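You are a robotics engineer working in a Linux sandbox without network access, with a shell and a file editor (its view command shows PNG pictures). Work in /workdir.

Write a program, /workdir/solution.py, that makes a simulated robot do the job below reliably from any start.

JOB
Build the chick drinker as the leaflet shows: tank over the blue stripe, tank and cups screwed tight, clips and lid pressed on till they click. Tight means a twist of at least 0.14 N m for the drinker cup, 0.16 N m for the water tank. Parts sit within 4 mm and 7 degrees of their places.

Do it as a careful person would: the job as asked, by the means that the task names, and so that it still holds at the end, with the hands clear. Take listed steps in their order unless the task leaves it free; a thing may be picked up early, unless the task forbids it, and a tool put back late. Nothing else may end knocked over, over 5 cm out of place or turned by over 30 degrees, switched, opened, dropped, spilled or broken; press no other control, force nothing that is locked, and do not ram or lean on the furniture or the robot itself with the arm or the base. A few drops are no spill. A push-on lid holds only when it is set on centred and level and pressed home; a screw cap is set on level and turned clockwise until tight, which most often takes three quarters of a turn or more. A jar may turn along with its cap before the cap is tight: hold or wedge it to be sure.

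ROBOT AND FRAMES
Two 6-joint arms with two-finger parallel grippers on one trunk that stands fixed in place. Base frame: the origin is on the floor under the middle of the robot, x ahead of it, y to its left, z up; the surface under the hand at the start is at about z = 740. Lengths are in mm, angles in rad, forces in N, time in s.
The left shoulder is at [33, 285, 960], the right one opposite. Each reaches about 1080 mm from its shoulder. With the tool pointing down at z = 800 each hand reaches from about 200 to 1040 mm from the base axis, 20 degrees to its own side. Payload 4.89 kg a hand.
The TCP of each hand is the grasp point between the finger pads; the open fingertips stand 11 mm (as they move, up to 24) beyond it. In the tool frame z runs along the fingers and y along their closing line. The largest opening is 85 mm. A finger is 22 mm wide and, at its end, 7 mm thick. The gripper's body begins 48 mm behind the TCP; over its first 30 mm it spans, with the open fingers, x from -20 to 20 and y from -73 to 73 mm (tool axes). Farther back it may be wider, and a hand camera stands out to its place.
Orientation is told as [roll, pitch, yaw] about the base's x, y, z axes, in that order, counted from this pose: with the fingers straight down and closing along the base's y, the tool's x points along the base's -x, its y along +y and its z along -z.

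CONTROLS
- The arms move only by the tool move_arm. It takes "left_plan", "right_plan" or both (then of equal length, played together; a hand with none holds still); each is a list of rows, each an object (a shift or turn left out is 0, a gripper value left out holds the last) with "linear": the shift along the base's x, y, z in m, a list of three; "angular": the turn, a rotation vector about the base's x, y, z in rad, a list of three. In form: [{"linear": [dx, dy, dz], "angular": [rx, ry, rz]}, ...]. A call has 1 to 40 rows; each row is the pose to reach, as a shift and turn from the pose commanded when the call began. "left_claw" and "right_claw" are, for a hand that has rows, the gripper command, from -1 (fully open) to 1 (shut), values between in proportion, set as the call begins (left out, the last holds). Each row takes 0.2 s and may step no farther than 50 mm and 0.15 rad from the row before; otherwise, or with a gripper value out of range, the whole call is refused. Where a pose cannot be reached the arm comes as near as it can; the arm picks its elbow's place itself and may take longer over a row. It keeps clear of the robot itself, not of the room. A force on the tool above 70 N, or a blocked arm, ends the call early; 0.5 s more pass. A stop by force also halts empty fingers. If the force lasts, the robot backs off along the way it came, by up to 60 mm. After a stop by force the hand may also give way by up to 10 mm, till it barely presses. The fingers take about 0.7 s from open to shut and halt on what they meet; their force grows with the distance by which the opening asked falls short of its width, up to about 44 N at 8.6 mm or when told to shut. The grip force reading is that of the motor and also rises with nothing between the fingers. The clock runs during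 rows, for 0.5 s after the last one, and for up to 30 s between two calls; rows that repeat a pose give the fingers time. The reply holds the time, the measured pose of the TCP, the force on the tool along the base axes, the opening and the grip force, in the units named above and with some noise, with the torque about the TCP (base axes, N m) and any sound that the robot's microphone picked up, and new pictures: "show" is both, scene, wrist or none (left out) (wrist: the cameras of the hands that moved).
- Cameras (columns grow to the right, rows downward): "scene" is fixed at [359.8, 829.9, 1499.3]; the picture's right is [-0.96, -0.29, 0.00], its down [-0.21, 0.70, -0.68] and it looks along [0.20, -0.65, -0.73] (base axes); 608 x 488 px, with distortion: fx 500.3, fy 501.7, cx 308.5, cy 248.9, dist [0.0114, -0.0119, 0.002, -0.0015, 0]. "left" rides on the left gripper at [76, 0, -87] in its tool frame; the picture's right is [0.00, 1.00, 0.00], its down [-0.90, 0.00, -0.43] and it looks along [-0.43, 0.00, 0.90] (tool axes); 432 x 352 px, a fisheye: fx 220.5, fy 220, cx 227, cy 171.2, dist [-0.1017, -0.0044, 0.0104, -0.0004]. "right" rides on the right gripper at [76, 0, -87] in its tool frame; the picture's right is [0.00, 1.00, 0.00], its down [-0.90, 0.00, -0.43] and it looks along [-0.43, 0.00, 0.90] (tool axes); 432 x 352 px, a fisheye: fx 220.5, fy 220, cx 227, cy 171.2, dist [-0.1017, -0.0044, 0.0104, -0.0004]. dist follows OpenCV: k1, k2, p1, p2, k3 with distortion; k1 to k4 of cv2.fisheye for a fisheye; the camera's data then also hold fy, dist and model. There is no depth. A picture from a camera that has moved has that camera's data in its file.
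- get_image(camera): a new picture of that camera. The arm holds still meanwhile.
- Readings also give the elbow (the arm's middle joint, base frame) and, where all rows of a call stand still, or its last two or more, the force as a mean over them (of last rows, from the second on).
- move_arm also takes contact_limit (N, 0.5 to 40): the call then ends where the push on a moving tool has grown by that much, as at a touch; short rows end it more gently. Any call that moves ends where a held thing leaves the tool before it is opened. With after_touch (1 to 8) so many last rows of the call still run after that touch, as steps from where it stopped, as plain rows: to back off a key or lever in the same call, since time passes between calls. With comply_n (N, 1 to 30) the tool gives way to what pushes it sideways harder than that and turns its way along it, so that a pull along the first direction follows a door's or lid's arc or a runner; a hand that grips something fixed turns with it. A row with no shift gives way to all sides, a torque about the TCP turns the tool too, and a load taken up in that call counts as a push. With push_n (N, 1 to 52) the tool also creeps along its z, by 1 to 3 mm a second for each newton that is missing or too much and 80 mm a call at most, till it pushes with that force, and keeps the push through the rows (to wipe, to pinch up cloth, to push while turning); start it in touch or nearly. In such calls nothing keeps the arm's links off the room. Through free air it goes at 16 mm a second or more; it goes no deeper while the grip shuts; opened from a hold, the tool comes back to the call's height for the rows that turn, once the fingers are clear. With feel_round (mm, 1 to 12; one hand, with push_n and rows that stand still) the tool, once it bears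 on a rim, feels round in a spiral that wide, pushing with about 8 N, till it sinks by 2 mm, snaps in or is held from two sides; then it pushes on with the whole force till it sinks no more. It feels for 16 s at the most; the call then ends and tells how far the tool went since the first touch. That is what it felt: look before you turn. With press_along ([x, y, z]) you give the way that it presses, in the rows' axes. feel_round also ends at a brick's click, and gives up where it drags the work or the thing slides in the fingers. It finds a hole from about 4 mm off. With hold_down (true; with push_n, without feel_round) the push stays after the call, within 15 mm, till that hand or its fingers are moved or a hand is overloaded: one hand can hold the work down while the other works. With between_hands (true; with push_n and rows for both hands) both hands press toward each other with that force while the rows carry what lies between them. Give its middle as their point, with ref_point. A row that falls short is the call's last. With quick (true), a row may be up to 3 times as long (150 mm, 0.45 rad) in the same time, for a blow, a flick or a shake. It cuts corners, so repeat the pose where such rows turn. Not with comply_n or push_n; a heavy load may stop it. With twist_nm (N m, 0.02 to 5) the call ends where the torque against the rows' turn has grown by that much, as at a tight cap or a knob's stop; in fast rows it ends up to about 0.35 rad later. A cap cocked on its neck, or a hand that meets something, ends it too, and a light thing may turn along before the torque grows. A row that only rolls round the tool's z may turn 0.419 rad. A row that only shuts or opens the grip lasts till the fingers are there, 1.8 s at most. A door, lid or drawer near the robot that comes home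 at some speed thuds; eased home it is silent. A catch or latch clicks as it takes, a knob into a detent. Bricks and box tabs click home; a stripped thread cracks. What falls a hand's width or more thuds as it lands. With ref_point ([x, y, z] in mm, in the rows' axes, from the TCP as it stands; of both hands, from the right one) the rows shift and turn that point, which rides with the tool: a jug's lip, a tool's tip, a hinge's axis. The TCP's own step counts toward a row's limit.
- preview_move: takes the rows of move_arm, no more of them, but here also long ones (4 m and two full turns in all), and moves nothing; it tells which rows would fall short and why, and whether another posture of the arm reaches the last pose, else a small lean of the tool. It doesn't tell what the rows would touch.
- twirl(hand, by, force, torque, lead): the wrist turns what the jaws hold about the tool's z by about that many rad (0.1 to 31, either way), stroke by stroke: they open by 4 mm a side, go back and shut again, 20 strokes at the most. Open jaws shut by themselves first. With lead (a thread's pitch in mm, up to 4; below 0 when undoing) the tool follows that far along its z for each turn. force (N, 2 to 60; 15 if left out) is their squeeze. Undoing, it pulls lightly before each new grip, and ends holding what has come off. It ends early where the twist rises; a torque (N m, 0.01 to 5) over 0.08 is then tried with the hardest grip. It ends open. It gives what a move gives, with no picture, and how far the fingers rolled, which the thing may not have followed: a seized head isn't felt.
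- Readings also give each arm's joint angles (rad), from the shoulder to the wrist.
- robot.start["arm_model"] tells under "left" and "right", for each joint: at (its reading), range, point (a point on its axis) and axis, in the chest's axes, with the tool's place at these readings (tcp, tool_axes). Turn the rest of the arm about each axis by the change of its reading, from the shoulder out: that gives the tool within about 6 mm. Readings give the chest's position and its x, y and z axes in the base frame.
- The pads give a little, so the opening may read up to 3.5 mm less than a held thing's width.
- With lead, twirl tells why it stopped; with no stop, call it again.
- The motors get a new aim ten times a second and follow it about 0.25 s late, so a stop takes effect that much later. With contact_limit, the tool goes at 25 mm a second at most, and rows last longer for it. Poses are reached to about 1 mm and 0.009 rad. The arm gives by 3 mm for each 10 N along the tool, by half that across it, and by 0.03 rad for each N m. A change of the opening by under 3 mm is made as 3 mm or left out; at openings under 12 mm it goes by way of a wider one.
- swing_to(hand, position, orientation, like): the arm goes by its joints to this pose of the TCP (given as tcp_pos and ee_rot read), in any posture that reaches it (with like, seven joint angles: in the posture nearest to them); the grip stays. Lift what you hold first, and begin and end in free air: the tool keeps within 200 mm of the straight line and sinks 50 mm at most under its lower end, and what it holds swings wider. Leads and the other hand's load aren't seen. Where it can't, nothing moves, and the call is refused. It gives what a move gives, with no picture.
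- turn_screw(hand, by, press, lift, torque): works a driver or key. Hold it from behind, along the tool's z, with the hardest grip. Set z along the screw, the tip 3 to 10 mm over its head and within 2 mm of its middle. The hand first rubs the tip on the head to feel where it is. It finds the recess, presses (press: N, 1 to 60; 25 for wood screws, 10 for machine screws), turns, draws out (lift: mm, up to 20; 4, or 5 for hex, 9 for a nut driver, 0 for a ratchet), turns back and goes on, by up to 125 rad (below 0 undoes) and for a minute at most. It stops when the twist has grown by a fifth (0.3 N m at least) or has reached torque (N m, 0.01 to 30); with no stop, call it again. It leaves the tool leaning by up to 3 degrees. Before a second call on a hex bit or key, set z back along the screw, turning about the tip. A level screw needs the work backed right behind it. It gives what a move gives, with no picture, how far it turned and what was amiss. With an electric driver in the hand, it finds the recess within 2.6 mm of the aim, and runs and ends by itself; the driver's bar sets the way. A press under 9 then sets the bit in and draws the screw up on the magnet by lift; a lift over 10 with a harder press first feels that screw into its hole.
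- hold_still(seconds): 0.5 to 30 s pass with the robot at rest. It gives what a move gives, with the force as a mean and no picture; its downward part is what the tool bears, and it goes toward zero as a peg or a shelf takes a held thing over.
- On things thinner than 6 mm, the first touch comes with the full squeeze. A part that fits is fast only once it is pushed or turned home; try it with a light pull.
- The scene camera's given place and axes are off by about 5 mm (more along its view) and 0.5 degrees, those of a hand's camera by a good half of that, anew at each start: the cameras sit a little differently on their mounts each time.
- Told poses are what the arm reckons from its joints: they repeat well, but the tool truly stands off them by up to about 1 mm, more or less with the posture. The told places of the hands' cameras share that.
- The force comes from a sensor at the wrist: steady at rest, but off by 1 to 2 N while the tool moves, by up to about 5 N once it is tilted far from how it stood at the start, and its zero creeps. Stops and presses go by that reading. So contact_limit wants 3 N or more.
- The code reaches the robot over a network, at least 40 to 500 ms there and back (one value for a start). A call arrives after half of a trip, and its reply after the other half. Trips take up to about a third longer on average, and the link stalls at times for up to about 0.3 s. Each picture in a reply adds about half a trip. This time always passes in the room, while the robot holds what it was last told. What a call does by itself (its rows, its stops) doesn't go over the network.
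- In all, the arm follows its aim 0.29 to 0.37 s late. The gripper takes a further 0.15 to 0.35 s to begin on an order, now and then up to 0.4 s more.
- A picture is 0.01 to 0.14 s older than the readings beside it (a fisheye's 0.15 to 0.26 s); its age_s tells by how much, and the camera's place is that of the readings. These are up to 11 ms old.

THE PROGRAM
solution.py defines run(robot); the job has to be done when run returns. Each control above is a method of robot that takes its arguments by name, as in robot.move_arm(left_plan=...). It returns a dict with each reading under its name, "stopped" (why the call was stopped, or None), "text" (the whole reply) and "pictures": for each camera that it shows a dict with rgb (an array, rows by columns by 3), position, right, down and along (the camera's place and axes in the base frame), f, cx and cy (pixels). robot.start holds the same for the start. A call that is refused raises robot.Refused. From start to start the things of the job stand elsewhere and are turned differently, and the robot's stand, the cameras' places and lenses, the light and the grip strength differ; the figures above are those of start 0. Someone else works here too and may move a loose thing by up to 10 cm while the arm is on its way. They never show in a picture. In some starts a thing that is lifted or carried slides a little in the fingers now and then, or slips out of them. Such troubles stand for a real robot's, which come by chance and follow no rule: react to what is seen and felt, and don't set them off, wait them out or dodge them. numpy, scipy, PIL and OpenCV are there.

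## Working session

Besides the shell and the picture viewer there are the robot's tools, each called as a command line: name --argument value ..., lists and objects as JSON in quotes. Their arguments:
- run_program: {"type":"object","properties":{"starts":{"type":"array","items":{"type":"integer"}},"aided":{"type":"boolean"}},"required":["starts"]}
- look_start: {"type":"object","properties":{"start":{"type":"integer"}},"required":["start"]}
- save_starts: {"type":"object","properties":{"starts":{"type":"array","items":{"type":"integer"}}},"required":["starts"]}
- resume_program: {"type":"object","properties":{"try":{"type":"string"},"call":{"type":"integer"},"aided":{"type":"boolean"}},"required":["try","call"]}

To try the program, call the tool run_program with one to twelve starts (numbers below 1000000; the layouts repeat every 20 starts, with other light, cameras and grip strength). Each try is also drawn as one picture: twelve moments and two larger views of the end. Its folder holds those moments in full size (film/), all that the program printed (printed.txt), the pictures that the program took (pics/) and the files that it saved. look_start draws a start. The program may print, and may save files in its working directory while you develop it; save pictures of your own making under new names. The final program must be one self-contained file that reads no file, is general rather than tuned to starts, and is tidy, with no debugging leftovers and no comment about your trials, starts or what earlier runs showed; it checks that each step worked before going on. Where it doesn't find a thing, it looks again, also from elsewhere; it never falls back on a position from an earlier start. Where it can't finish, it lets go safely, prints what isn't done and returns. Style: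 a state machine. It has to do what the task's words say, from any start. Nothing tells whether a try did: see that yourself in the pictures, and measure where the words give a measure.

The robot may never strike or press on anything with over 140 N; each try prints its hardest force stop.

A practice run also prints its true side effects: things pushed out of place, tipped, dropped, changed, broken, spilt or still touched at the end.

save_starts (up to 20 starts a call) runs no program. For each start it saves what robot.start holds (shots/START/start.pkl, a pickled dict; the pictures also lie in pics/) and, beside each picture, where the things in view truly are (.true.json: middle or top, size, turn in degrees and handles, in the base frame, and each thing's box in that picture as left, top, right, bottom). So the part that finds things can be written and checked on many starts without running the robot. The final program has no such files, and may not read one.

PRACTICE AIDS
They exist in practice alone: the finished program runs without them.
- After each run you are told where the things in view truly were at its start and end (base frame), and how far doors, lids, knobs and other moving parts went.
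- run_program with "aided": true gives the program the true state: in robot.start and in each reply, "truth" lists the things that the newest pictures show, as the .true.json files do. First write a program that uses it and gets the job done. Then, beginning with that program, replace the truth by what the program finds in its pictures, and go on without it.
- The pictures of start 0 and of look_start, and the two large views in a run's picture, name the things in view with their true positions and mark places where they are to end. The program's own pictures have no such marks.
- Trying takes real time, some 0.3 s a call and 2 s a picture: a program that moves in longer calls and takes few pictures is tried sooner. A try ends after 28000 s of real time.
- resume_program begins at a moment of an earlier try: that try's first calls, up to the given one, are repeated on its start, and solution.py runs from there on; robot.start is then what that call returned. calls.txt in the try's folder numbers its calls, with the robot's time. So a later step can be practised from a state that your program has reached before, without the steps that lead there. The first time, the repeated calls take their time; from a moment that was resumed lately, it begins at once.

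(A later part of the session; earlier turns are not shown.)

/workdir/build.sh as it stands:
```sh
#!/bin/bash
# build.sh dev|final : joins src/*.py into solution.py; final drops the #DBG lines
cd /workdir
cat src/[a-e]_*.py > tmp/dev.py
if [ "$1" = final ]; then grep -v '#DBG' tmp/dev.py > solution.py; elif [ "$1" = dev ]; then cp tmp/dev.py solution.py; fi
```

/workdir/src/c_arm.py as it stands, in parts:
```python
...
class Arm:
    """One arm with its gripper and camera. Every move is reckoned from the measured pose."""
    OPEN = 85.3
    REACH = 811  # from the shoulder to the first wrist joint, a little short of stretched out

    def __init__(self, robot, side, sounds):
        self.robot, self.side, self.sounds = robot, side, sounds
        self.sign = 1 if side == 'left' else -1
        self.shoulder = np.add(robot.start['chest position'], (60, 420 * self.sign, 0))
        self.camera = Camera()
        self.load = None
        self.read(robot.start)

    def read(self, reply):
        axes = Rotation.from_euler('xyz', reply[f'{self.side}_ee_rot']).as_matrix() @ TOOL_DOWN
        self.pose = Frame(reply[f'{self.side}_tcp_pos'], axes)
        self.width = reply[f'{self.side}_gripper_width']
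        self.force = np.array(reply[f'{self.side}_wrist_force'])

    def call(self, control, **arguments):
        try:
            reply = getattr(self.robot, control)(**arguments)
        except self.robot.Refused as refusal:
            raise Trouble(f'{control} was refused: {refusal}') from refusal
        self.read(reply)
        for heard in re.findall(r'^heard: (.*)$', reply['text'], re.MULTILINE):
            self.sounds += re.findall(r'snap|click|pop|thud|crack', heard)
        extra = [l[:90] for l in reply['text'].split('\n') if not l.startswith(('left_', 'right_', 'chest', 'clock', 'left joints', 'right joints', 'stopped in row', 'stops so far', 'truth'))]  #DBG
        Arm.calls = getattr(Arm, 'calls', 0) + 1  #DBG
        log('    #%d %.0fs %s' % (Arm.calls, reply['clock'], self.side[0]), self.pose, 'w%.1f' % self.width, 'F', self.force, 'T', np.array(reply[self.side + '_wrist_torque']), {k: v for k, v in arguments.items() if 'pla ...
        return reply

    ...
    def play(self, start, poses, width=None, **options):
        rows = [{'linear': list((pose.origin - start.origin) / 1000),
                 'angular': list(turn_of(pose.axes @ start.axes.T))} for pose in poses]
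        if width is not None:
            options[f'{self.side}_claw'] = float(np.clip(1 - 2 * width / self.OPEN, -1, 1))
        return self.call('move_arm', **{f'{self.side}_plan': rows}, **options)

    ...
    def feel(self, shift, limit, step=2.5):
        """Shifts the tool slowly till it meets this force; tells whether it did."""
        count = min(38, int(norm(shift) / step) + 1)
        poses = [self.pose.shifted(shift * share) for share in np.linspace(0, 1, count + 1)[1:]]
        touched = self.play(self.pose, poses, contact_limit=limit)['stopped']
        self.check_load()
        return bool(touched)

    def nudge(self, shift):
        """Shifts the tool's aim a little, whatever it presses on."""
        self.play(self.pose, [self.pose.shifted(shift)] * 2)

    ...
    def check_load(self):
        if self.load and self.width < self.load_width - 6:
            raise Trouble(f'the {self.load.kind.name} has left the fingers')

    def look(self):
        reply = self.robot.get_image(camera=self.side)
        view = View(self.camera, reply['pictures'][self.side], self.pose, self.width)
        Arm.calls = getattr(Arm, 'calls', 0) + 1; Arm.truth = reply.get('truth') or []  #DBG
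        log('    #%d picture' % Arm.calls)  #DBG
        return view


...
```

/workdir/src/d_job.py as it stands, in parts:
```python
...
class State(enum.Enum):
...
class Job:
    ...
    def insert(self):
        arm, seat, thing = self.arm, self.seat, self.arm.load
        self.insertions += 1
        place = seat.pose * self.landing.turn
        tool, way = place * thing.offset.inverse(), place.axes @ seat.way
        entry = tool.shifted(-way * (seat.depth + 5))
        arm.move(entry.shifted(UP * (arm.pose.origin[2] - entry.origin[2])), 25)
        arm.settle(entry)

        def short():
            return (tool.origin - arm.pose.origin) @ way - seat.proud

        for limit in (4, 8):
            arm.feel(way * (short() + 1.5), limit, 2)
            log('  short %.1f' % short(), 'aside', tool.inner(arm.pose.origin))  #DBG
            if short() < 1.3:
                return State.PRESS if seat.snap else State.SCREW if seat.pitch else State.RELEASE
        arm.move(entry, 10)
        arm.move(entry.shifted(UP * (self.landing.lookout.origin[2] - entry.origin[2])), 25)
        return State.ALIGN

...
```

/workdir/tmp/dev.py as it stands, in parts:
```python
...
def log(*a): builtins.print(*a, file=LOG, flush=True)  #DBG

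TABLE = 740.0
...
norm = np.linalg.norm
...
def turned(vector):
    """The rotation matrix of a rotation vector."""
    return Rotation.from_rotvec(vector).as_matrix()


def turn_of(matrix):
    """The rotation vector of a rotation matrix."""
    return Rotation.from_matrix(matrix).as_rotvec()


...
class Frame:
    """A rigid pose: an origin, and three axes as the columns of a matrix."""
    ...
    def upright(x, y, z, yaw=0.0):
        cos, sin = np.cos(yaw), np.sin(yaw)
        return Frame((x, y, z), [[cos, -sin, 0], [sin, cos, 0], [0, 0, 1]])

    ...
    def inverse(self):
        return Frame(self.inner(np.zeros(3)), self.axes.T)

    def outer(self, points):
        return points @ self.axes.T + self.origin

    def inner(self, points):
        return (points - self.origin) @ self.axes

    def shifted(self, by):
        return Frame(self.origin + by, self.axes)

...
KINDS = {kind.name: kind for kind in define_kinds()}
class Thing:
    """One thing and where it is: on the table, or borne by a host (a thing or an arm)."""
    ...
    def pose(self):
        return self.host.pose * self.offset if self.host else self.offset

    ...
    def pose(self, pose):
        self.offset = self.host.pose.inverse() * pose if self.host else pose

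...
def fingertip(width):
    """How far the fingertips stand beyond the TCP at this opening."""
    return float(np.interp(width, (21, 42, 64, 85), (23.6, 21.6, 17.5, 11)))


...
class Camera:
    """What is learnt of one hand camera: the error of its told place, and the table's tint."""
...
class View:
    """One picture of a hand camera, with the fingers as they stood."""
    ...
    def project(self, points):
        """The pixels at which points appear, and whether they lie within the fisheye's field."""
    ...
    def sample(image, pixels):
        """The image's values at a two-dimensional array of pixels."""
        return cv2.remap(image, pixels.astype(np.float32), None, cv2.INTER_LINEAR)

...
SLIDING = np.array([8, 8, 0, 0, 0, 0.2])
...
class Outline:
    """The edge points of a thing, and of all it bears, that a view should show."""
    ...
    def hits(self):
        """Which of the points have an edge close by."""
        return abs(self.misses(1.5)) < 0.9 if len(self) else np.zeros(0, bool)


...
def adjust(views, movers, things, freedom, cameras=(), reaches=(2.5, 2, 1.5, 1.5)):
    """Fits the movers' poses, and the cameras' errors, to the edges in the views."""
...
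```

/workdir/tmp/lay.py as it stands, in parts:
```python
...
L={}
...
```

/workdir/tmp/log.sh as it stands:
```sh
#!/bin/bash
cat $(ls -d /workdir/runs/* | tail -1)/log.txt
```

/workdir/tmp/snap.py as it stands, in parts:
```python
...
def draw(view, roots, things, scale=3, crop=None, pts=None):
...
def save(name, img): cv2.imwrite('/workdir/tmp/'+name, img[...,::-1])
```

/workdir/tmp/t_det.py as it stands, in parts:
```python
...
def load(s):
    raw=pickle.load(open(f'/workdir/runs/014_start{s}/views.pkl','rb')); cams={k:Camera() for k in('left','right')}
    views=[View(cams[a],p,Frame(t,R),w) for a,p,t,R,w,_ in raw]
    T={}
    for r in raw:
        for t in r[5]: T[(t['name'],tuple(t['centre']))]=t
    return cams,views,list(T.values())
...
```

View /workdir/tmp/c.png

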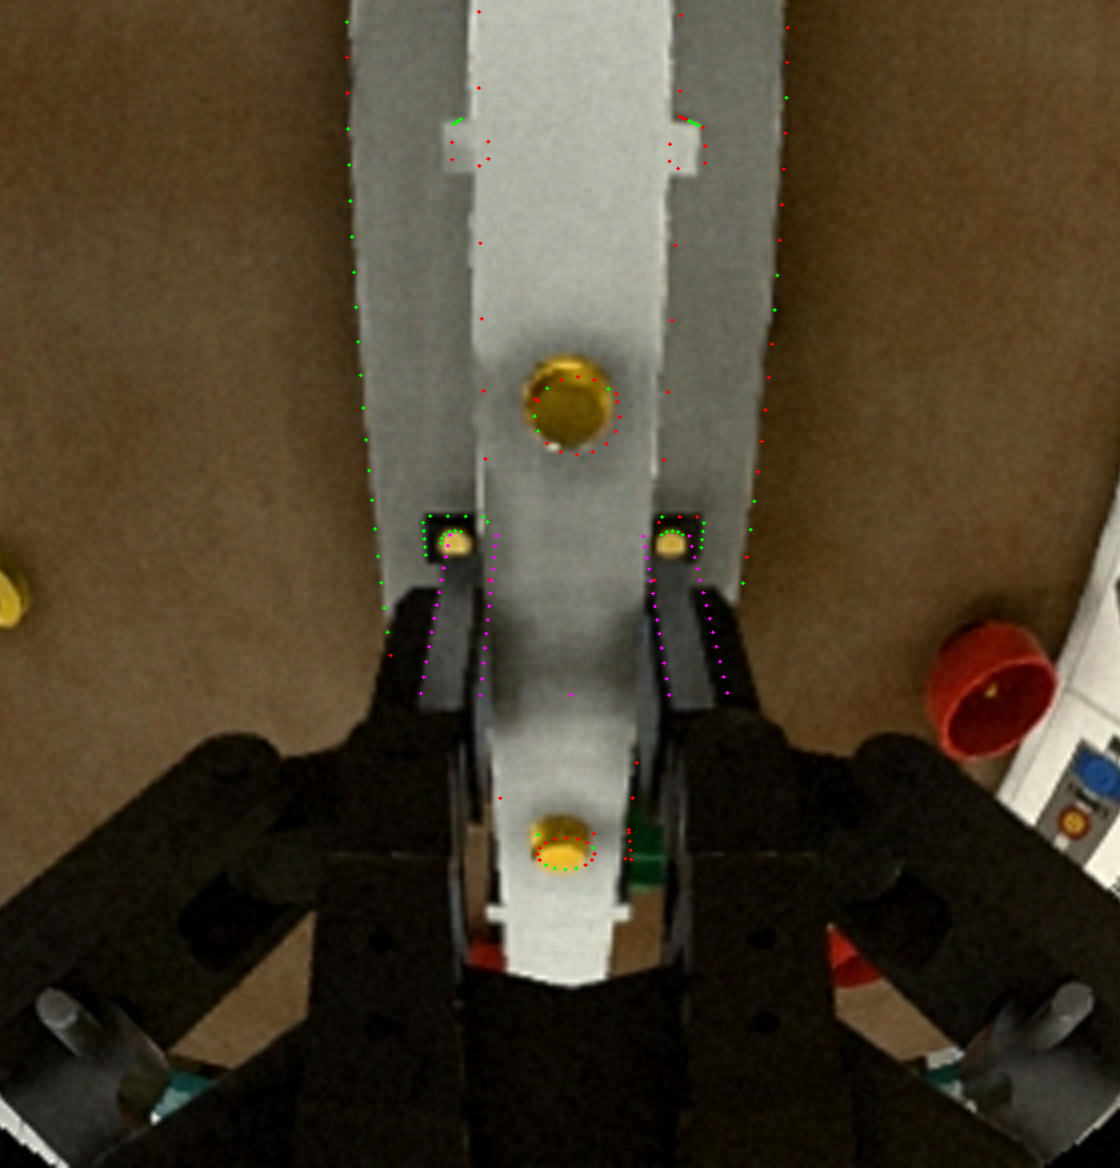

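```bash
cd /workdir && cat tmp/t_det2.py; cat tmp/lay.py; tmp/log.sh | sed -n 1,200p | grep -v "^      rate" | sed -n 1,42p | cut -c1-200
```

```text
from t_det import *
for s in (2,4,7,12,15,18):
    cams,views,T=load(s); t0=time.time(); w=World(); log('start',s)
    top=TopView(views,w.AREA)
    th=[Thing(KINDS[n],p) for n in('cup','float','lid','strainer') for p in itertools.islice(top.find(KINDS[n]),KINDS[n].count)]
    adjust(views,th,th,SLIDING,list(cams.values()),(6,4,3,2))
    e0=[(c.error.origin,turn_of(c.error.axes)*100) for c in cams.values()]
    w.discover(views); th=[t for t in w.things if t.kind.name!='leaflet']
    adjust(views,th,w.things,SLIDING,list(cams.values()))
    print('start',s,'missing',[k.name for k in w.missing()],'time',round(time.time()-t0,1),*e0[0],*[x for c in list(cams.values())[:1] for x in (c.error.origin,turn_of(c.error.axes)*100)])
    o=[]
    for t in w.things:
        p=t.pose if t.kind.name!='leaflet' else t.pose*Frame.upright(100,0,0,-np.pi/2)
        g=min(truth(T,t.kind.name),key=lambda g:np.hypot(*(p.origin[:2]-g['centre'][:2]))); d=p.origin[:2]-g['centre'][:2]
        o.append(f"{t.kind.name[:4]}({d[0]:.1f},{d[1]:.1f}"+(f",{np.degrees(wrapped((p.yaw-np.radians(g['yaw']))*FULL/t.kind.period))*t.kind.period/FULL:.0f})" if t.kind.period else ')'))
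    print('   ',*o)
import pickle, json, numpy as np
L={}
for s in range(20):
    T={}
    for c in ['scene','left','right']:
        for t in json.load(open(f'shots/{s}/pics/000_{c}.true.json'))['things']:
            T[(t['name'],tuple(t['centre']))]=t
    L[s]=list(T.values())
if __name__=='__main__':
    for s in range(20):
        print(s,len(L[s]),' '.join(f"{t['name'].split()[-1][:4]}({int(t['centre'][0])},{int(t['centre'][1])})" for t in sorted(L[s],key=lambda t:t['name'].split()[-1])))
SURVEY None
    #1 1s r <559.8 -249.2 1065.5 y-0.000 t0.000> w85.3 F [ 0.9 -0.5 -0.3] T [0.09 0.12 0.  ]  
    #2 2s l <607.2 172.7 1064.9 y-0.002 t0.001> w85.3 F [0.1 0.  0.1] T [0.   0.03 0.  ]  
    #3 5s l <439.6 580.0 1065.1 y-0.002 t0.004> w85.3 F [-0.3 -0.8 -0.4] T [ 0.11 -0.06  0.01]  
    #4 6s l <440.5 580.6 1059.8 y-0.002 t0.003> w85.3 F [-0.2 -0.4  0.2] T [ 0.06 -0.04  0.02]  
    #5 8s r <519.3 -350.5 1065.1 y-0.000 t0.000> w85.3 F [ 0.4  0.8 -1. ] T [-0.11  0.05 -0.01]  
    #6 picture
    #7 10s r <730.3 -329.6 1064.2 y-0.003 t0.298> w85.3 F [-1.  -1.1  0. ] T [ 0.16 -0.12  0.02]  
    #8 picture
    #9 15s r <760.0 -260.2 1065.2 y-1.895 t0.002> w85.3 F [ 0.3 -0.6 -1. ] T [ 0.07  0.04 -0.03]  
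    #10 picture
    #11 20s r <729.9 -29.9 1064.9 y0.294 t0.302> w85.3 F [-0.7 -1.  -0.2] T [ 0.14 -0.11  0.01]  
    #12 picture
    #13 22s r <520.1 -0.1 1065.2 y0.000 t0.006> w85.3 F [ 0.  -0.5 -0.1] T [ 0.07 -0.01  0.  ]  
    #14 picture
    #15 26s r <439.6 -580.1 1064.9 y0.001 t0.004> w85.3 F [ 0.3 -0.1  0.2] T [ 0.    0.03 -0.02]  
    #16 27s r <440.2 -580.0 1059.7 y0.002 t0.003> w85.3 F [ 0.3 -0.4 -0.3] T [ 0.05  0.02 -0.02]  
    #17 28s l <440.3 580.1 1065.1 y-0.002 t0.008> w85.3 F [ 0.  -0.3 -0.8] T [ 0.02  0.01 -0.01]  
    #18 30s l <520.2 490.1 1065.3 y0.009 t0.004> w85.3 F [-0.3  0.  -0.4] T [-0.02 -0.03  0.01]  
    #19 picture
    #20 32s l <730.0 469.7 1064.4 y-0.010 t0.295> w85.3 F [-1.7  0.2  0.5] T [-0.03 -0.21  0.  ]  
    #21 picture
    #22 36s l <759.7 400.3 1065.3 y1.908 t0.007> w85.3 F [-0.5  0.1 -0.3] T [-0.03 -0.05  0.01]  
    #23 picture
    #24 41s l <730.2 169.8 1065.0 y-0.302 t0.302> w85.3 F [-1.4  0.9  0.3] T [-0.11 -0.17  0.01]  
    #25 picture
    #26 43s l <519.4 140.1 1065.3 y-0.001 t0.002> w85.3 F [ 0.2 -0.2 -0.3] T [0.02 0.02 0.01]  
    #27 picture
  found [stand<733.0 179.6 740.0 y-1.568 t0.000>, leaflet<945.0 52.5 740.0 y0.020 t0.000>, cup<895.5 19.0 740.0 y-0.000 t0.000>, cup<896.7 -167.6 740.0 y-0.000 t0.000>, cup<710.4 -173.1 740.0 y-0.000 
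PLAN None
CALIBRATE None
    #28 65s l <733.9 180.3 1065.0 y1.948 t0.003> w85.3 F [-0.4  0.1 -0.4] T [-0.03 -0.08  0.01]  
    #29 67s l <732.6 179.1 882.8 y1.946 t0.005> w85.3 F [-0.5  0.  -0.6] T [ 0.01 -0.07  0.02]  
    #30 picture
    #31 72s l <752.4 176.3 883.2 y-0.161 t0.004> w85.3 F [-0.8  0.2 -0.1] T [-0.04 -0.1   0.  ]  
    #32 picture
    #33 76s l <733.6 180.1 882.7 y-2.250 t0.002> w85.3 F [ 0.1  0.1 -0.3] T [-0.01  0.02  0.01]  
    #34 picture
    #35 78s l <733.3 179.7 1060.3 y-2.250 t0.003> w85.3 F [-0.2  0.  -0.8] T [ 0.   -0.02  0.  ]  
    #36 83s l <440.0 579.8 1060.1 y-0.000 t0.002> w85.3 F [-0.3 -0.5 -0.2] T [ 0.07 -0.06 -0.01]  
    #37 87s r <710.5 -172.6 1060.6 y2.269 t0.002> w85.3 F [-0.1 -0.3 -0.1] T [ 0.04 -0.03 -0.01]  
    #38 89s r <710.3 -173.1 842.4 y2.267 t0.002> w85.3 F [-0.4 -0.1 -0.1] T [ 0.01 -0.07  0.01]  
```

```bash
cd /workdir && cat tmp/t_det.py && cat > tmp/t2.py <<'EOF'
from snap import *
os.chdir('/workdir')
import lay
def truth_things(s):
    out=[]
    for t in lay.L[s%20]:
        n=t['name'].split()[-1]
        if n in KINDS and n!='leaflet':
            if any(o.kind.name==n and norm(o.pose.origin[:2]-t['centre'][:2])<3 for o in out): continue
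            out.append(Thing(KINDS[n],Frame.upright(*t['centre'][:2],TABLE,np.radians(t['yaw']))))
    return out
def load_views(path):
    cams={True:Camera(),False:Camera()}
    return cams,[View(cams[r],pic,Frame(o,a),w) for r,pic,o,a,w in pickle.load(open(path,'rb'))]
if __name__=='__main__':
    cams,views=load_views('runs/015_start0/views.pkl')
    th=truth_things(0); print(th)
    cams[True].error=Frame((-2.99,0.21,-1.79),turned(np.array([-0.28,0.31,0.15])/100))
    cams[False].error=Frame((-2.13,-2.84,-4.17),turned(np.array([-0.34,-0.04,-0.6])/100))
    adjust(views,th,th,SLIDING,[],(4,3,2,1.5))
    t0=truth_things(0)
    for it in range(6):
        print([(c.error.origin,100*turn_of(c.error.axes)) for c in cams.values()], th[[t.kind.name for t in th].index('stand')])
        adjust(views,th,th,SLIDING,list(cams.values()),(2,1.5,1.5))
    for t,g in zip(th,t0): print(t.kind.name,g.pose.origin,t.pose.origin-g.pose.origin)
    # stand in each view alone
    st=th[[t.kind.name for t in th].index('stand')]; p0=st.pose
    for i,v in enumerate(views):
        st.pose=p0
        if len(Outline(v,st,th))>40:
            adjust([v],[st],th,SLIDING); print(i,v.camera is cams[True],v.tool,st, '%.2f'%Outline(v,st,th).hits().mean())
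EOF
cd tmp && python t2.py
```

```text
import sys,os,time; os.chdir('/workdir/tmp'); sys.path.insert(0,'.')
from dev import *
import pickle
def load(s):
    raw=pickle.load(open(f'/workdir/runs/014_start{s}/views.pkl','rb')); cams={k:Camera() for k in('left','right')}
    views=[View(cams[a],p,Frame(t,R),w) for a,p,t,R,w,_ in raw]
    T={}
    for r in raw:
        for t in r[5]: T[(t['name'],tuple(t['centre']))]=t
    return cams,views,list(T.values())
def truth(T,name): return [t for t in T if t['name'].split()[-1]==name]
if __name__=='__main__':
  for s in (2,4,7,12,15,18):
    cams,views,T=load(s); t0=time.time(); top=TopView(views,(280,1260,-520,760)); print('start',s)
    for k in KINDS.values():
        F=top.find(k,0.12); tt=truth(T,k.name); o=[]
        for sc,p in F:
            d=[(np.hypot(*(p.origin[:2]-t['centre'][:2])),t) for t in tt]; d,t=min(d,key=lambda x:x[0]) if d else (999,None)
            if k.name=='leaflet': o.append(f"{sc:.2f}{p} {t and (t['centre'],t['yaw'])}")
            elif d<20: o.append(f"{sc:.2f}(d{d:.0f}"+(f" a{np.degrees(wrapped(p.yaw-np.radians(t['yaw']))):.0f})" if k.period else ')'))
            else: o.append(f"FALSE{sc:.2f}({p.origin[0]:.0f},{p.origin[1]:.0f})")
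        print('  ',k.name,*o)
    print('  time',round(time.time()-t0,1))
[pipe<605.0 118.0 740.0 y-1.780 t0.000>, plug<493.0 536.0 740.0 y-2.723 t0.000>, plug<850.0 400.0 740.0 y-0.698 t0.000>, float<489.0 -236.0 740.0 y-0.332 t0.000>, float<456.0 -177.0 740.0 y2.566 t0.000>, float<512.0 47.0 740.0 y2.915 t0.000>, strainer<774.0 -37.0 740.0 y-1.501 t0.000>, clip<566.0 539.0 740.0 y-1.344 t0.000>, clip<506.0 417.0 740.0 y1.239 t0.000>, cup<895.0 20.0 740.0 y-0.087 t0.000>, cup<896.0 -166.0 740.0 y2.025 t0.000>, cup<710.0 -173.0 740.0 y1.257 t0.000>, tank<773.0 -310.0 740.0 y1.030 t0.000>, lid<741.0 440.0 740.0 y2.304 t0.000>, stand<735.0 180.0 740.0 y-1.571 t0.000>]
[(array([-2.99,  0.21, -1.79]), array([-0.28,  0.31,  0.15])), (array([-2.13, -2.84, -4.17]), array([-0.34, -0.04, -0.6 ]))] stand<733.0 179.3 740.0 y-1.570 t0.000>
[(array([-2.97,  0.21, -1.76]), array([-0.28,  0.31,  0.15])), (array([-2.13, -2.84, -4.18]), array([-0.34, -0.04, -0.6 ]))] stand<733.0 179.3 740.0 y-1.570 t0.000>
[(array([-2.98,  0.22, -1.75]), array([-0.28,  0.31,  0.16])), (array([-2.15, -2.84, -4.18]), array([-0.34, -0.04, -0.6 ]))] stand<733.0 179.3 740.0 y-1.570 t0.000>
[(array([-2.97,  0.22, -1.73]), array([-0.28,  0.31,  0.16])), (array([-2.14, -2.84, -4.18]), array([-0.34, -0.04, -0.6 ]))] stand<733.0 179.3 740.0 y-1.570 t0.000>
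[(array([-2.98,  0.23, -1.75]), array([-0.28,  0.32,  0.16])), (array([-2.15, -2.83, -4.18]), array([-0.34, -0.04, -0.6 ]))] stand<733.0 179.3 740.0 y-1.570 t0.000>
[(array([-2.98,  0.22, -1.75]), array([-0.28,  0.31,  0.15])), (array([-2.14, -2.84, -4.18]), array([-0.34, -0.04, -0.6 ]))] stand<733.0 179.3 740.0 y-1.570 t0.000>
pipe [605. 118. 740.] [-1.98 -0.67  0.  ]
plug [493. 536. 740.] [-2.22 -0.98  0.  ]
plug [850. 400. 740.] [-2.16 -1.5   0.  ]
float [ 489. -236.  740.] [-2.18 -0.36  0.  ]
float [ 456. -177.  740.] [-1.77 -0.21  0.  ]
float [512.  47. 740.] [-1.86 -1.01  0.  ]
strainer [774. -37. 740.] [-1.89 -0.88  0.  ]
clip [566. 539. 740.] [-2.03 -0.53  0.  ]
clip [506. 417. 740.] [-2.95 -0.32  0.  ]
cup [895.  20. 740.] [-0.17 -1.05  0.  ]
cup [ 896. -166.  740.] [ 0.59 -0.59  0.  ]
cup [ 710. -173.  740.] [-1.39 -0.06  0.  ]
tank [ 773. -310.  740.] [-1.26 -1.11  0.  ]
lid [741. 440. 740.] [-1.93 -0.16  0.  ]
stand [735. 180. 740.] [-1.97 -0.67  0.  ]
0 True <519.3 -350.5 1065.1 y-0.000 t0.000> stand<732.9 179.0 740.0 y-1.569 t0.000> 0.57
1 True <730.3 -329.6 1064.2 y-0.003 t0.298> stand<731.2 178.3 740.0 y-1.566 t0.000> 0.54
3 True <729.9 -29.9 1064.9 y0.294 t0.302> stand<732.8 179.3 740.0 y-1.573 t0.000> 0.64
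4 True <520.1 -0.1 1065.2 y0.000 t0.006> stand<732.5 178.1 740.0 y-1.580 t0.000> 0.64
5 False <520.2 490.1 1065.3 y0.009 t0.004> stand<733.0 179.7 740.0 y-1.564 t0.000> 0.62
6 False <730.0 469.7 1064.4 y-0.010 t0.295> stand<733.1 179.2 740.0 y-1.567 t0.000> 0.74
7 False <759.7 400.3 1065.3 y1.908 t0.007> stand<733.2 179.5 740.0 y-1.567 t0.000> 0.90
8 False <730.2 169.8 1065.0 y-0.302 t0.302> stand<732.3 178.9 740.0 y-1.569 t0.000> 0.79
9 False <519.4 140.1 1065.3 y-0.001 t0.002> stand<732.5 179.6 740.0 y-1.571 t0.000> 0.73
10 False <732.6 179.1 882.8 y1.946 t0.005> stand<733.0 179.3 740.0 y-1.572 t0.000> 0.73
11 False <752.4 176.3 883.2 y-0.161 t0.004> stand<733.2 179.5 740.0 y-1.570 t0.000> 0.60
12 False <733.6 180.1 882.7 y-2.250 t0.002> stand<733.2 179.3 740.0 y-1.569 t0.000> 0.71
14 True <729.9 -170.0 843.2 y0.169 t0.005> stand<733.8 179.3 740.0 y-1.583 t0.000> 0.57
```

```bash
cd /workdir && cat > tmp/t3.py <<'EOF'
from t2 import *
cams,views=load_views('runs/015_start0/views.pkl')
cams[True].error=Frame((-2.99,0.21,-1.79),turned(np.array([-0.28,0.31,0.15])/100))
cams[False].error=Frame((-2.13,-2.84,-4.17),turned(np.array([-0.34,-0.04,-0.6])/100))
ims=[]
for v in (views[14],views[11]):
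    w=v.width; tip=fingertip(w)
    pts = v.tool.outer(np.array([(11,s*y,z) for s in (-1,1) for y in (w/2,w/2+7) for z in np.arange(tip-37,tip+1,3.7)]+[(0,0,0)]))
    v.lens['rgb']=(255*(v.lens['rgb']/255)**0.6).astype(np.uint8)
    ims.append(draw(v,[],[],4,(90,170,370,352),pts))
save('c.png',np.vstack(ims))
EOF
cd tmp && python t3.py
```

```text
(no output)
```

View /workdir/tmp/c.png

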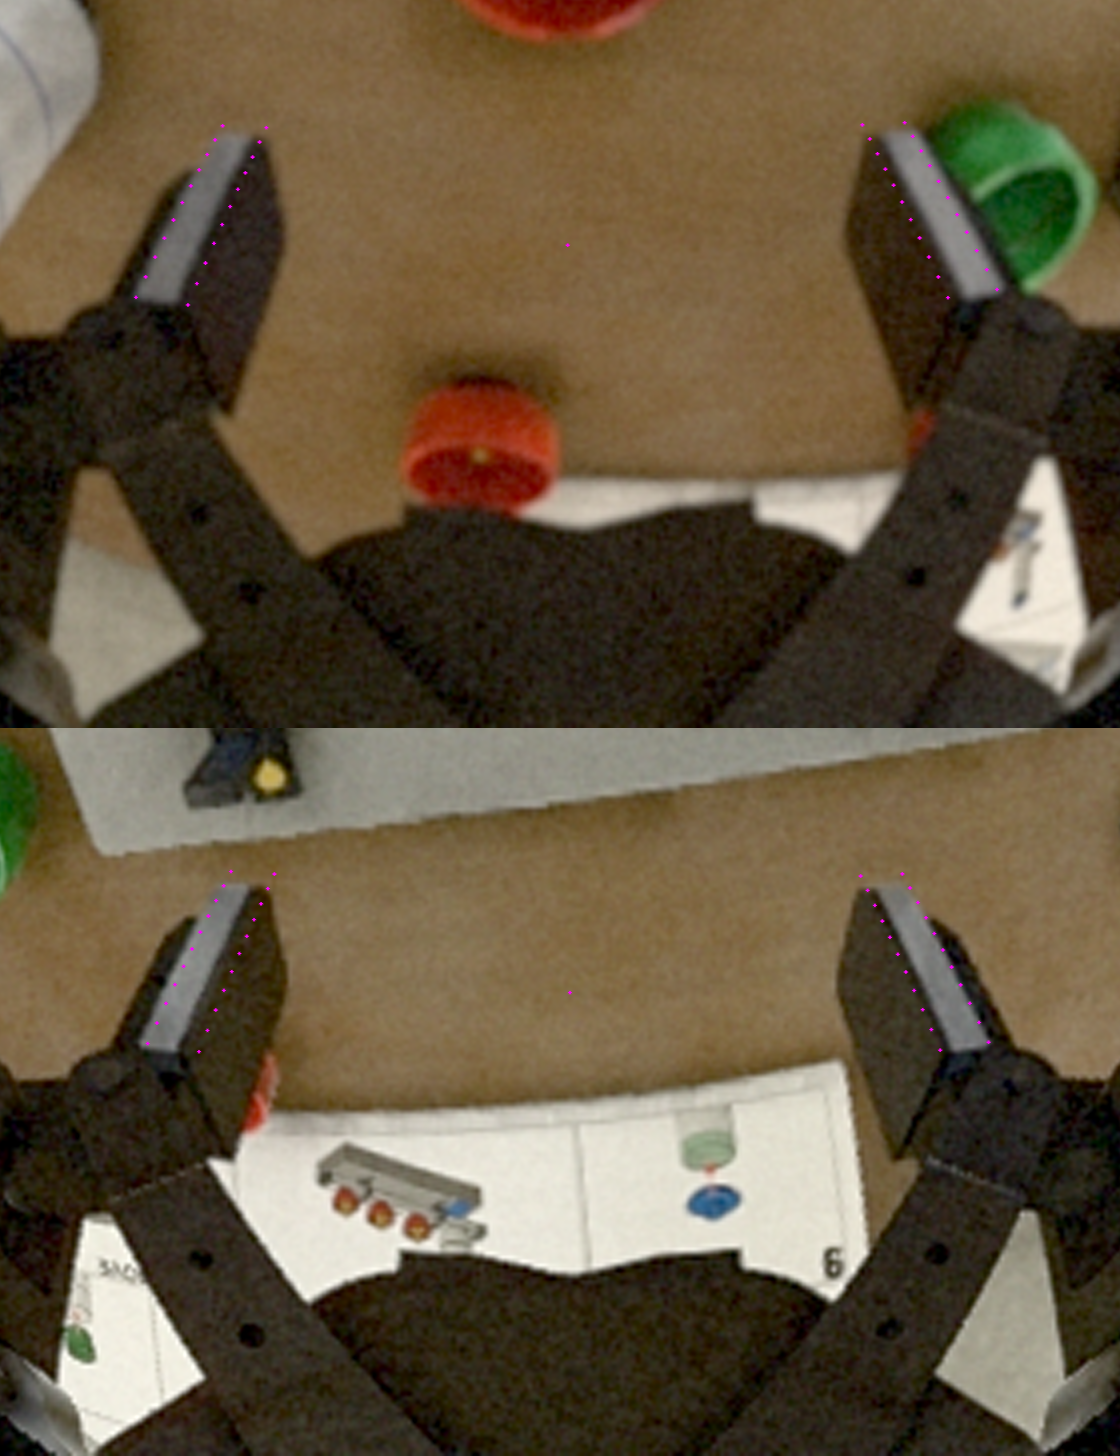

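```bash
cd /workdir && cat > tmp/t4.py <<'EOF'
from t2 import *
def jaw_offset(view):
    y, z = np.meshgrid(np.arange(-3, 10, 0.25) + view.width / 2, fingertip(view.width) - np.arange(14, 34, 2))
    def edges(y):
        pixels = view.project(view.tool.outer(np.dstack([0*y + 11, y, z])))[0]
        return np.diff(view.sample(view.tint[..., 2].copy(), pixels).mean(0))
    return max(np.arange(-2.5, 2.5, 0.1), key=lambda s: edges(s + y) @ edges(s - y))
cams,views=load_views('runs/015_start0/views.pkl')
cams[True].error=Frame((-2.99,0.21,-1.79),turned(np.array([-0.28,0.31,0.15])/100))
cams[False].error=Frame((-2.13,-2.84,-4.17),turned(np.array([-0.34,-0.04,-0.6])/100))
for r in (True,False): print(r,np.array([jaw_offset(v) for v in views if v.camera is cams[r]]))
import glob
for tag in ('pick','seat','down'):
    print(tag,np.array([jaw_offset(load(p)[0]) for p in sorted(glob.glob(f'/workdir/runs/015_start0/s*_{tag}_pipe.pkl'))]))
EOF
cd tmp && python t4.py; ../tmp/log.sh | grep -v "^      rate" | tail -22 | cut -c1-260; ../tmp/log.sh | grep -E "held|truth pipe" | cut -c1-100 | tail -45
```

```text
True [ 0.4  0.1 -1.1  0.3  0.1  0.   0.2 -0.9]
False [-0.4 -0.7  1.  -1.  -0.5  1.3 -0.6 -0.7]
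pick [-1.1 -0.6 -0.9 -0.8 -0.9 -0.8 -0.7]
seat [-0.9 -1.3 -1.2 -1.2 -1.4 -1.3 -1.1 -1.4 -1.5 -1.4 -1.3 -1.  -1.4 -1.1 -1.3 -1.3 -1.2 -1.3]
down [-0.6 -0.9 -0.7 -0.6 -0.7 -0.7]
    #302 441s l <529.6 269.7 770.2 y-2.098 t0.002> w36.5 F [ 0.2  0.7 -0.1] T [-0.11  0.04  0.02]  
    #303 443s l <529.9 270.0 838.5 y-2.098 t0.002> w36.5 F [ 0.4  0.8 -0.9] T [-0.12  0.06 -0.01]  
PLAN pipe
  pick left pipe<529.6 269.7 740.0 y-2.096 t0.000> Grip(width=22, tips=7, along=0.0, turn=0.0) <529.6 269.7 770.5 y-2.096 t0.000> score 41.7 spot None
APPROACH pipe
    #304 444s l <530.0 269.9 838.4 y-2.098 t0.002> w36.5 F [ 0.2  0.8 -1. ] T [-0.12  0.03 -0.02]  
    #305 picture
  truth pipe<528.8 270.1 740.0 y-2.097 t0.000> off [-2.24 -1.86  0.  ] yaw -120.0 tilt 0
PLAN pipe
  pick left pipe<528.8 270.1 740.0 y-2.097 t0.000> Grip(width=22, tips=7, along=0.0, turn=0.0) <528.8 270.1 770.5 y-2.097 t0.000> score 41.7 spot None
GRASP pipe
    #306 446s l <528.7 269.6 811.9 y-2.089 t0.005> w36.5 F [0.3 0.1 0. ] T [-0.02  0.05  0.01]  
    #307 447s l <528.7 270.7 813.2 y-2.098 t0.004> w36.5 F [-0.2  0.3  0. ] T [-0.04 -0.03  0.01]  
    #308 450s l <529.2 269.9 770.1 y-2.100 t0.004> w36.5 F [0.  0.6 0.2] T [-0.11  0.02  0.03] {'contact_limit': 8} 
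    #309 451s l <529.2 270.0 770.1 y-2.098 t0.004> w22.0 F [-0.2  0.8  0.4] T [-0.18  0.09 -0.02]  
    #310 453s l <528.7 269.9 839.2 y-2.099 t0.005> w22.0 F [-0.2  0.6 -2.3] T [-0.08 -0.01 -0.01]  
ALIGN pipe
    #311 454s l <528.6 269.8 887.8 y-2.098 t0.005> w0.0 F [ 0.1  0.2 -0.9] T [-0.03  0.01  0.  ]  stopped in row 2 (left hand): the held thing left the tool; the commanded p heard: thud
TROUBLE the pipe has left the fingers
RECOVER pipe
FINISH pipe
    #312 455s r <440.1 -580.4 1059.8 y0.002 t0.006> w85.3 F [ 0.9  0.3 -0.1] T [-0.05  0.13  0.  ]  
  truth pipe<732.7 138.6 858.0 y-1.565 t0.002> off [-0.37 -1.41 -0.  ] yaw -90.0 tilt 0
  held 0.52 [ 0.17 -0.7  -1.61] [ 0.   -0.04  0.  ] 84
  truth pipe<732.9 138.8 858.6 y-1.574 t0.005> off [-0.22 -2.21 -0.4 ] yaw -90.0 tilt 0
  held 0.65 [-0.79 -0.98 -3.98] [ 0.   -0.02  0.  ] 89
  truth pipe<733.1 139.5 858.2 y-1.571 t0.004> off [-0.95 -1.45  3.2 ] yaw -90.0 tilt 0
  held 0.73 [-0.56 -0.64 -2.82] [ 0.   -0.01  0.  ] 88
  truth pipe<530.2 269.5 800.0 y-2.094 t0.003> off [-0.82 -1.47  3.  ] yaw -120.0 tilt 0
  truth pipe<529.2 270.2 740.0 y-2.093 t0.000> off [-2.75 -0.82  0.  ] yaw -120.0 tilt 0
  held 0.60 [-0.75 -0.79 -0.18] [ 0.   -0.02  0.  ] 87
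  truth pipe<733.2 139.7 857.6 y-1.565 t0.008> off [-0.71 -2.28 -0.4 ] yaw -90.0 tilt 1
  held 0.62 [-0.72 -0.97 -3.54] [ 0.   -0.03  0.  ] 88
  truth pipe<733.5 138.7 857.7 y-1.566 t0.005> off [-0.57 -2.2   2.7 ] yaw -90.0 tilt 1
  held 0.47 [-0.08 -0.88 -3.67] [ 0.   -0.03  0.  ] 87
  truth pipe<732.6 138.9 858.1 y-1.573 t0.005> off [-0.28 -2.08  3.1 ] yaw -90.0 tilt 0
  held 0.69 [-0.87 -0.61 -2.6 ] [ 0.   -0.01  0.  ] 89
  truth pipe<530.2 269.4 800.1 y-2.094 t0.003> off [-1.87 -1.55  3.1 ] yaw -120.0 tilt 0
  truth pipe<530.0 270.8 740.0 y-2.094 t0.000> off [-1.99 -1.25  0.  ] yaw -120.0 tilt 0
  held 0.60 [-0.84 -0.53 -5.01] [ 0.   -0.01  0.  ] 90
  truth pipe<733.0 138.6 857.2 y-1.567 t0.003> off [-0.07 -2.33 -0.8 ] yaw -90.0 tilt 0
  held 0.61 [-0.25 -0.7  -1.62] [ 0.   -0.06 -0.  ] 83
  truth pipe<732.9 139.1 857.9 y-1.569 t0.004> off [-0.03 -1.85 -0.1 ] yaw -90.0 tilt 0
  held 0.67 [-1.03 -0.75  0.32] [ 0.   -0.01  0.  ] 89
  truth pipe<733.3 139.4 858.1 y-1.569 t0.003> off [-0.77 -2.53 -0.9 ] yaw -90.0 tilt 0
  held 0.69 [-0.61 -0.47  0.45] [ 0.   -0.01  0.  ] 89
  truth pipe<529.5 269.5 800.1 y-2.096 t0.003> off [-1.49 -1.5   0.1 ] yaw -120.0 tilt 0
  truth pipe<529.8 270.1 740.0 y-2.095 t0.000> off [-2.21 -1.95  0.  ] yaw -120.0 tilt 0
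  held 0.58 [-2.43 -0.71 -3.56] [0.   0.03 0.  ] 96
  truth pipe<732.8 139.4 857.8 y-1.571 t0.002> off [-0.2  -2.63 -0.2 ] yaw -90.0 tilt 0
  held 0.58 [-2.52 -0.54 -2.94] [0.   0.03 0.  ] 95
  truth pipe<732.6 139.5 857.7 y-1.569 t0.005> off [-0.45 -2.43 -0.31] yaw -90.0 tilt 1
  held 0.60 [-2.28 -0.77 -3.66] [0.   0.03 0.  ] 97
  truth pipe<733.9 140.0 857.6 y-1.569 t0.007> off [-0.21 -3.02 -0.4 ] yaw -90.0 tilt 0
  held 0.72 [-1.03 -0.65 -3.26] [ 0.   -0.02  0.  ] 89
  truth pipe<530.7 270.7 800.0 y-2.095 t0.007> off [-1.26 -2.22  2.99] yaw -120.0 tilt 1
  truth pipe<528.9 270.6 740.0 y-2.095 t0.000> off [-3.06 -1.37  0.  ] yaw -120.0 tilt 0
  held 0.58 [-0.29 -0.66 -2.39] [ 0.   -0.06 -0.  ] 84
  truth pipe<732.7 139.1 857.7 y-1.571 t0.002> off [-0.23 -1.88 -0.3 ] yaw -90.0 tilt 0
  held 0.55 [-0.09 -0.69 -1.71] [ 0.   -0.06 -0.  ] 83
  truth pipe<733.0 139.9 858.5 y-1.571 t0.005> off [-0.88 -2.08 -0.5 ] yaw -90.0 tilt 0
  held 0.57 [-0.09 -0.74 -1.88] [ 0.   -0.05 -0.  ] 83
  truth pipe<733.4 139.3 858.2 y-1.571 t0.003> off [-0.58 -2.63  0.2 ] yaw -90.0 tilt 0
  held 0.74 [-0.95 -0.58  0.54] [ 0. -0.  0.] 90
  truth pipe<530.1 269.9 800.7 y-2.096 t0.003> off [-1.93 -2.01 -0.3 ] yaw -120.0 tilt 0
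  truth pipe<528.8 270.1 740.0 y-2.097 t0.000> off [-2.24 -1.86  0.  ] yaw -120.0 tilt 0
    #311 454s l <528.6 269.8 887.8 y-2.098 t0.005> w0.0 F [ 0.1  0.2 -0.9] T [-0.03  0.01  0.  ]  st
```

```bash
cd /workdir && cat >> tmp/t4.py <<'EOF'
for tag in ('pick','seat','down'):
    for p in sorted(glob.glob(f'/workdir/runs/015_start0/s*_{tag}_pipe.pkl'))[:6]:
        v=load(p)[0]; m=v.tool.inverse()*v.told
        print(tag,m.origin,turn_of(m.axes)*100, v.lens.get('age_s'), '%.1f'%jaw_offset(v))
for v in views:
    m=v.tool.inverse()*v.told; print(m.origin,turn_of(m.axes)*100,'%.1f'%jaw_offset(v))
print(v.lens.keys())
EOF
cd tmp && python t4.py | tail -36
```

```text
down [-0.6 -0.9 -0.7 -0.6 -0.7 -0.7]
pick [ 75.53  -0.83 -85.69] [-34.79 -35.08 154.28] 0.185 -1.1
pick [ 75.37  -0.59 -85.95] [-34.99 -34.96 154.28] 0.173 -0.6
pick [ 75.09  -0.54 -85.9 ] [-34.84 -35.15 154.37] 0.176 -0.9
pick [ 75.28  -0.46 -86.08] [-34.8  -35.18 154.36] 0.187 -0.8
pick [ 75.04  -0.69 -85.8 ] [-34.93 -35.02 154.32] 0.192 -0.9
pick [ 75.14  -0.56 -85.85] [-34.89 -35.04 154.43] 0.187 -0.8
seat [ 75.43  -0.91 -86.13] [-34.93 -34.88 154.32] 0.163 -0.9
seat [ 75.84  -1.14 -86.22] [-34.79 -34.99 154.31] 0.165 -1.3
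seat [ 75.5   -1.02 -86.  ] [-34.84 -35.01 154.3 ] 0.194 -1.2
seat [ 75.51  -0.99 -86.3 ] [-34.75 -34.94 154.44] 0.184 -1.2
seat [ 75.5   -1.21 -85.71] [-34.77 -34.91 154.31] 0.186 -1.4
seat [ 75.83  -1.16 -86.06] [-34.82 -34.9  154.25] 0.181 -1.3
down [ 75.18  -0.29 -86.38] [-34.71 -34.97 154.33] 0.193 -0.6
down [ 75.04  -0.53 -86.15] [-34.83 -35.14 154.39] 0.17 -0.9
down [ 75.23  -0.47 -86.18] [-34.79 -34.97 154.48] 0.168 -0.7
down [ 74.96  -0.37 -85.85] [-34.88 -35.01 154.33] 0.184 -0.6
down [ 75.26  -0.48 -86.03] [-34.78 -35.03 154.33] 0.184 -0.7
down [ 75.07  -0.43 -86.15] [-34.75 -35.05 154.36] 0.181 -0.7
[ 77.    0.7 -86.6] [-34.66 -34.84 154.41] 0.4
[ 77.07   0.43 -86.96] [-34.83 -34.97 154.31] 0.1
[ 76.27  -0.8  -87.1 ] [-34.84 -34.99 154.41] -1.1
[ 76.82   0.44 -87.19] [-34.71 -34.75 154.42] 0.3
[ 77.15   0.23 -86.81] [-34.56 -34.78 154.3 ] 0.1
[ 77.65  -0.47 -85.73] [-34.78 -34.81 154.34] -0.4
[ 77.88  -0.87 -86.27] [-34.84 -34.85 154.24] -0.7
[ 76.83   1.02 -85.78] [-34.98 -34.75 154.55] 1.0
[ 77.23  -1.01 -86.28] [-34.64 -34.87 154.23] -1.0
[ 77.37  -0.38 -85.85] [-34.69 -34.94 154.5 ] -0.5
[ 76.5    1.24 -85.92] [-34.93 -34.71 154.4 ] 1.3
[ 77.16  -0.69 -86.23] [-34.75 -34.87 154.23] -0.6
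[ 75.32  -0.62 -85.9 ] [-34.94 -35.02 154.29] -0.7
[ 75.58   0.31 -86.9 ] [-35.01 -34.94 154.38] 0.0
[ 77.16   0.48 -86.94] [-34.76 -34.9  154.37] 0.2
[ 76.34  -0.84 -86.9 ] [-34.92 -35.06 154.22] -0.9
dict_keys(['position', 'right', 'down', 'along', 'f', 'cx', 'cy', 'fy', 'dist', 'model', 'age_s', 'rgb'])
```

```bash
cd /workdir && python - <<'EOF'
import re
p='src/c_arm.py'; s=open(p).read()
s=s.replace("""    REACH = 811  # from the shoulder to the first wrist joint, a little short of stretched out
""","""    REACH = 811  # from the shoulder to the first wrist joint, a little short of stretched out
    CAMERA = np.array([76.35, 0, -86.7])  # its place in the tool frame
""")
s=s.replace("""        self.load = None
        self.read(robot.start)
""","""        self.load, self.load_width = None, 0.0
        self.bias = np.zeros(3)  # how the camera's told place differs from the tool's, hereabouts
        self.read(robot.start)
""")
s=s.replace("""        self.pose = Frame(reply[f'{self.side}_tcp_pos'], axes)
""","""        self.pose = Frame(reply[f'{self.side}_tcp_pos'] + self.bias, axes)
""")
s=s.replace("""        reply = self.robot.get_image(camera=self.side)
        view = View(self.camera, reply['pictures'][self.side], self.pose, self.width)
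""","""        \"\"\"Takes a picture, and brings the tool's pose into agreement with the camera's.\"\"\"
        reply = self.robot.get_image(camera=self.side)
        picture = reply['pictures'][self.side]
        change = picture['position'] - self.pose.outer(self.CAMERA)
        self.bias, self.pose = self.bias + change, self.pose.shifted(change)
        view = View(self.camera, picture, self.pose, self.width)
""")
s=s.replace("""log('    #%d picture' % Arm.calls)""","""log('    #%d picture' % Arm.calls, self.bias)""")
s=s.replace("""    def nudge(self, shift):""","""    def feel_round(self, way):
        \"\"\"Pushes the load along the way, and rubs it round till it drops into its seat.\"\"\"
        self.play(self.pose, [self.pose] * 2, push_n=8, feel_round=3, press_along=list(way))
        self.check_load()

    def nudge(self, shift):""")
open(p,'w').write(s)
p='src/d_job.py'; s=open(p).read()
s=s.replace("""        for limit in (4, 8):
            arm.feel(way * (short() + 1.5), limit, 2)
            log('  short %.1f' % short(), 'aside', tool.inner(arm.pose.origin))  #DBG
            if short() < 1.3:
                return State.PRESS if seat.snap else State.SCREW if seat.pitch else State.RELEASE
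""","""        arm.feel(way * (short() + 1.5), 4, 2)
        log('  short %.1f' % short(), 'aside', tool.inner(arm.pose.origin))  #DBG
        if short() > 1.3:
            arm.feel_round(way)
            log('  short %.1f' % short(), 'aside', tool.inner(arm.pose.origin))  #DBG
        if short() < max(1.3, seat.depth / 4):
            return State.PRESS if seat.snap else State.SCREW if seat.pitch else State.RELEASE
""")
open(p,'w').write(s)
EOF
sed -i 's/extra = \[l\[:90\]/extra = [l[:160]/; s/(reply\[.stopped.\] or ..)\[:75\]/(reply["stopped"] or "")[:130]/' src/c_arm.py; grep -n "130\|160" src/c_arm.py | cut -c1-80; ./build.sh dev
```

```text
38:        extra = [l[:160] for l in reply['text'].split('\n') if not l.startswi
40:        log('    #%d %.0fs %s' % (Arm.calls, reply['clock'], self.side[0]), s
356:        leeway = Kind('leeway', 0, ROUND, (Drum(115, (0, 130)),), ())
```

run_program --starts '[0]' --aided true

```text
start 0: the program ran to its end; ended at 410 s after 185 calls; force stops 0; side effects: none; picture: runs/016_start0/film.png
truly, at the start (base frame, mm): square pipe middle [605.0, 118.0, 755.0], turned -102.0 degrees; end plug middle [493.0, 536.0, 752.0], turned -156.0 degrees; end plug middle [850.0, 400.0, 752.0], turned -40.0 degrees; cup float middle [489.0, -236.0, 761.0], turned -19.0 degrees; cup float middle [456.0, -177.0, 761.0], turned 147.0 degrees; cup float middle [512.0, 47.0, 761.0], turned 167.0 degrees; tank strainer middle [774.0, -37.0, 760.0], turned -86.0 degrees; saddle clip middle [566.0, 539.0, 749.0], turned -77.0 degrees; saddle clip middle [506.0, 417.0, 749.0], turned 71.0 degrees; drinker cup middle [895.0, 20.0, 759.0], turned -5.0 degrees; drinker cup middle [896.0, -166.0, 759.0], turned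 116.0 degrees; drinker cup middle [710.0, -173.0, 759.0], turned 72.0 degrees; water tank middle [773.0, -310.0, 810.0], turned 59.0 degrees; tank lid middle [741.0, 440.0, 754.0], turned 132.0 degrees; drinker stand middle [735.0, 180.0, 779.0], turned -90.0 degrees
truly, at the end (base frame, mm): square pipe middle [735.0, 179.0, 811.0], turned -90.0 degrees; end plug middle [735.0, 342.0, 807.0], turned 89.0 degrees; end plug middle [735.0, 16.0, 807.0], turned -91.0 degrees; cup float middle [489.0, -236.0, 761.0], turned -19.0 degrees; cup float middle [456.0, -177.0, 761.0], turned 147.0 degrees; cup float middle [512.0, 47.0, 761.0], turned 167.0 degrees; tank strainer middle [774.0, -37.0, 760.0], turned -86.0 degrees; saddle clip middle [735.0, 100.0, 814.0], turned -90.0 degrees; saddle clip middle [735.0, 260.0, 814.0], turned 89.0 degrees; drinker cup middle [895.0, 20.0, 759.0], turned -5.0 degrees; drinker cup middle [864.0, -246.0, 759.0], turned 116.0 degrees; drinker cup middle [735.0, 59.0, 837.0], turned 102.0 degrees; tank lid middle [741.0, 440.0, 754.0], turned 132.0 degrees
grasp: the jaws did not shut on the cup
Not done: cup, cup, float, float, float, tank, strainer, lid.
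```

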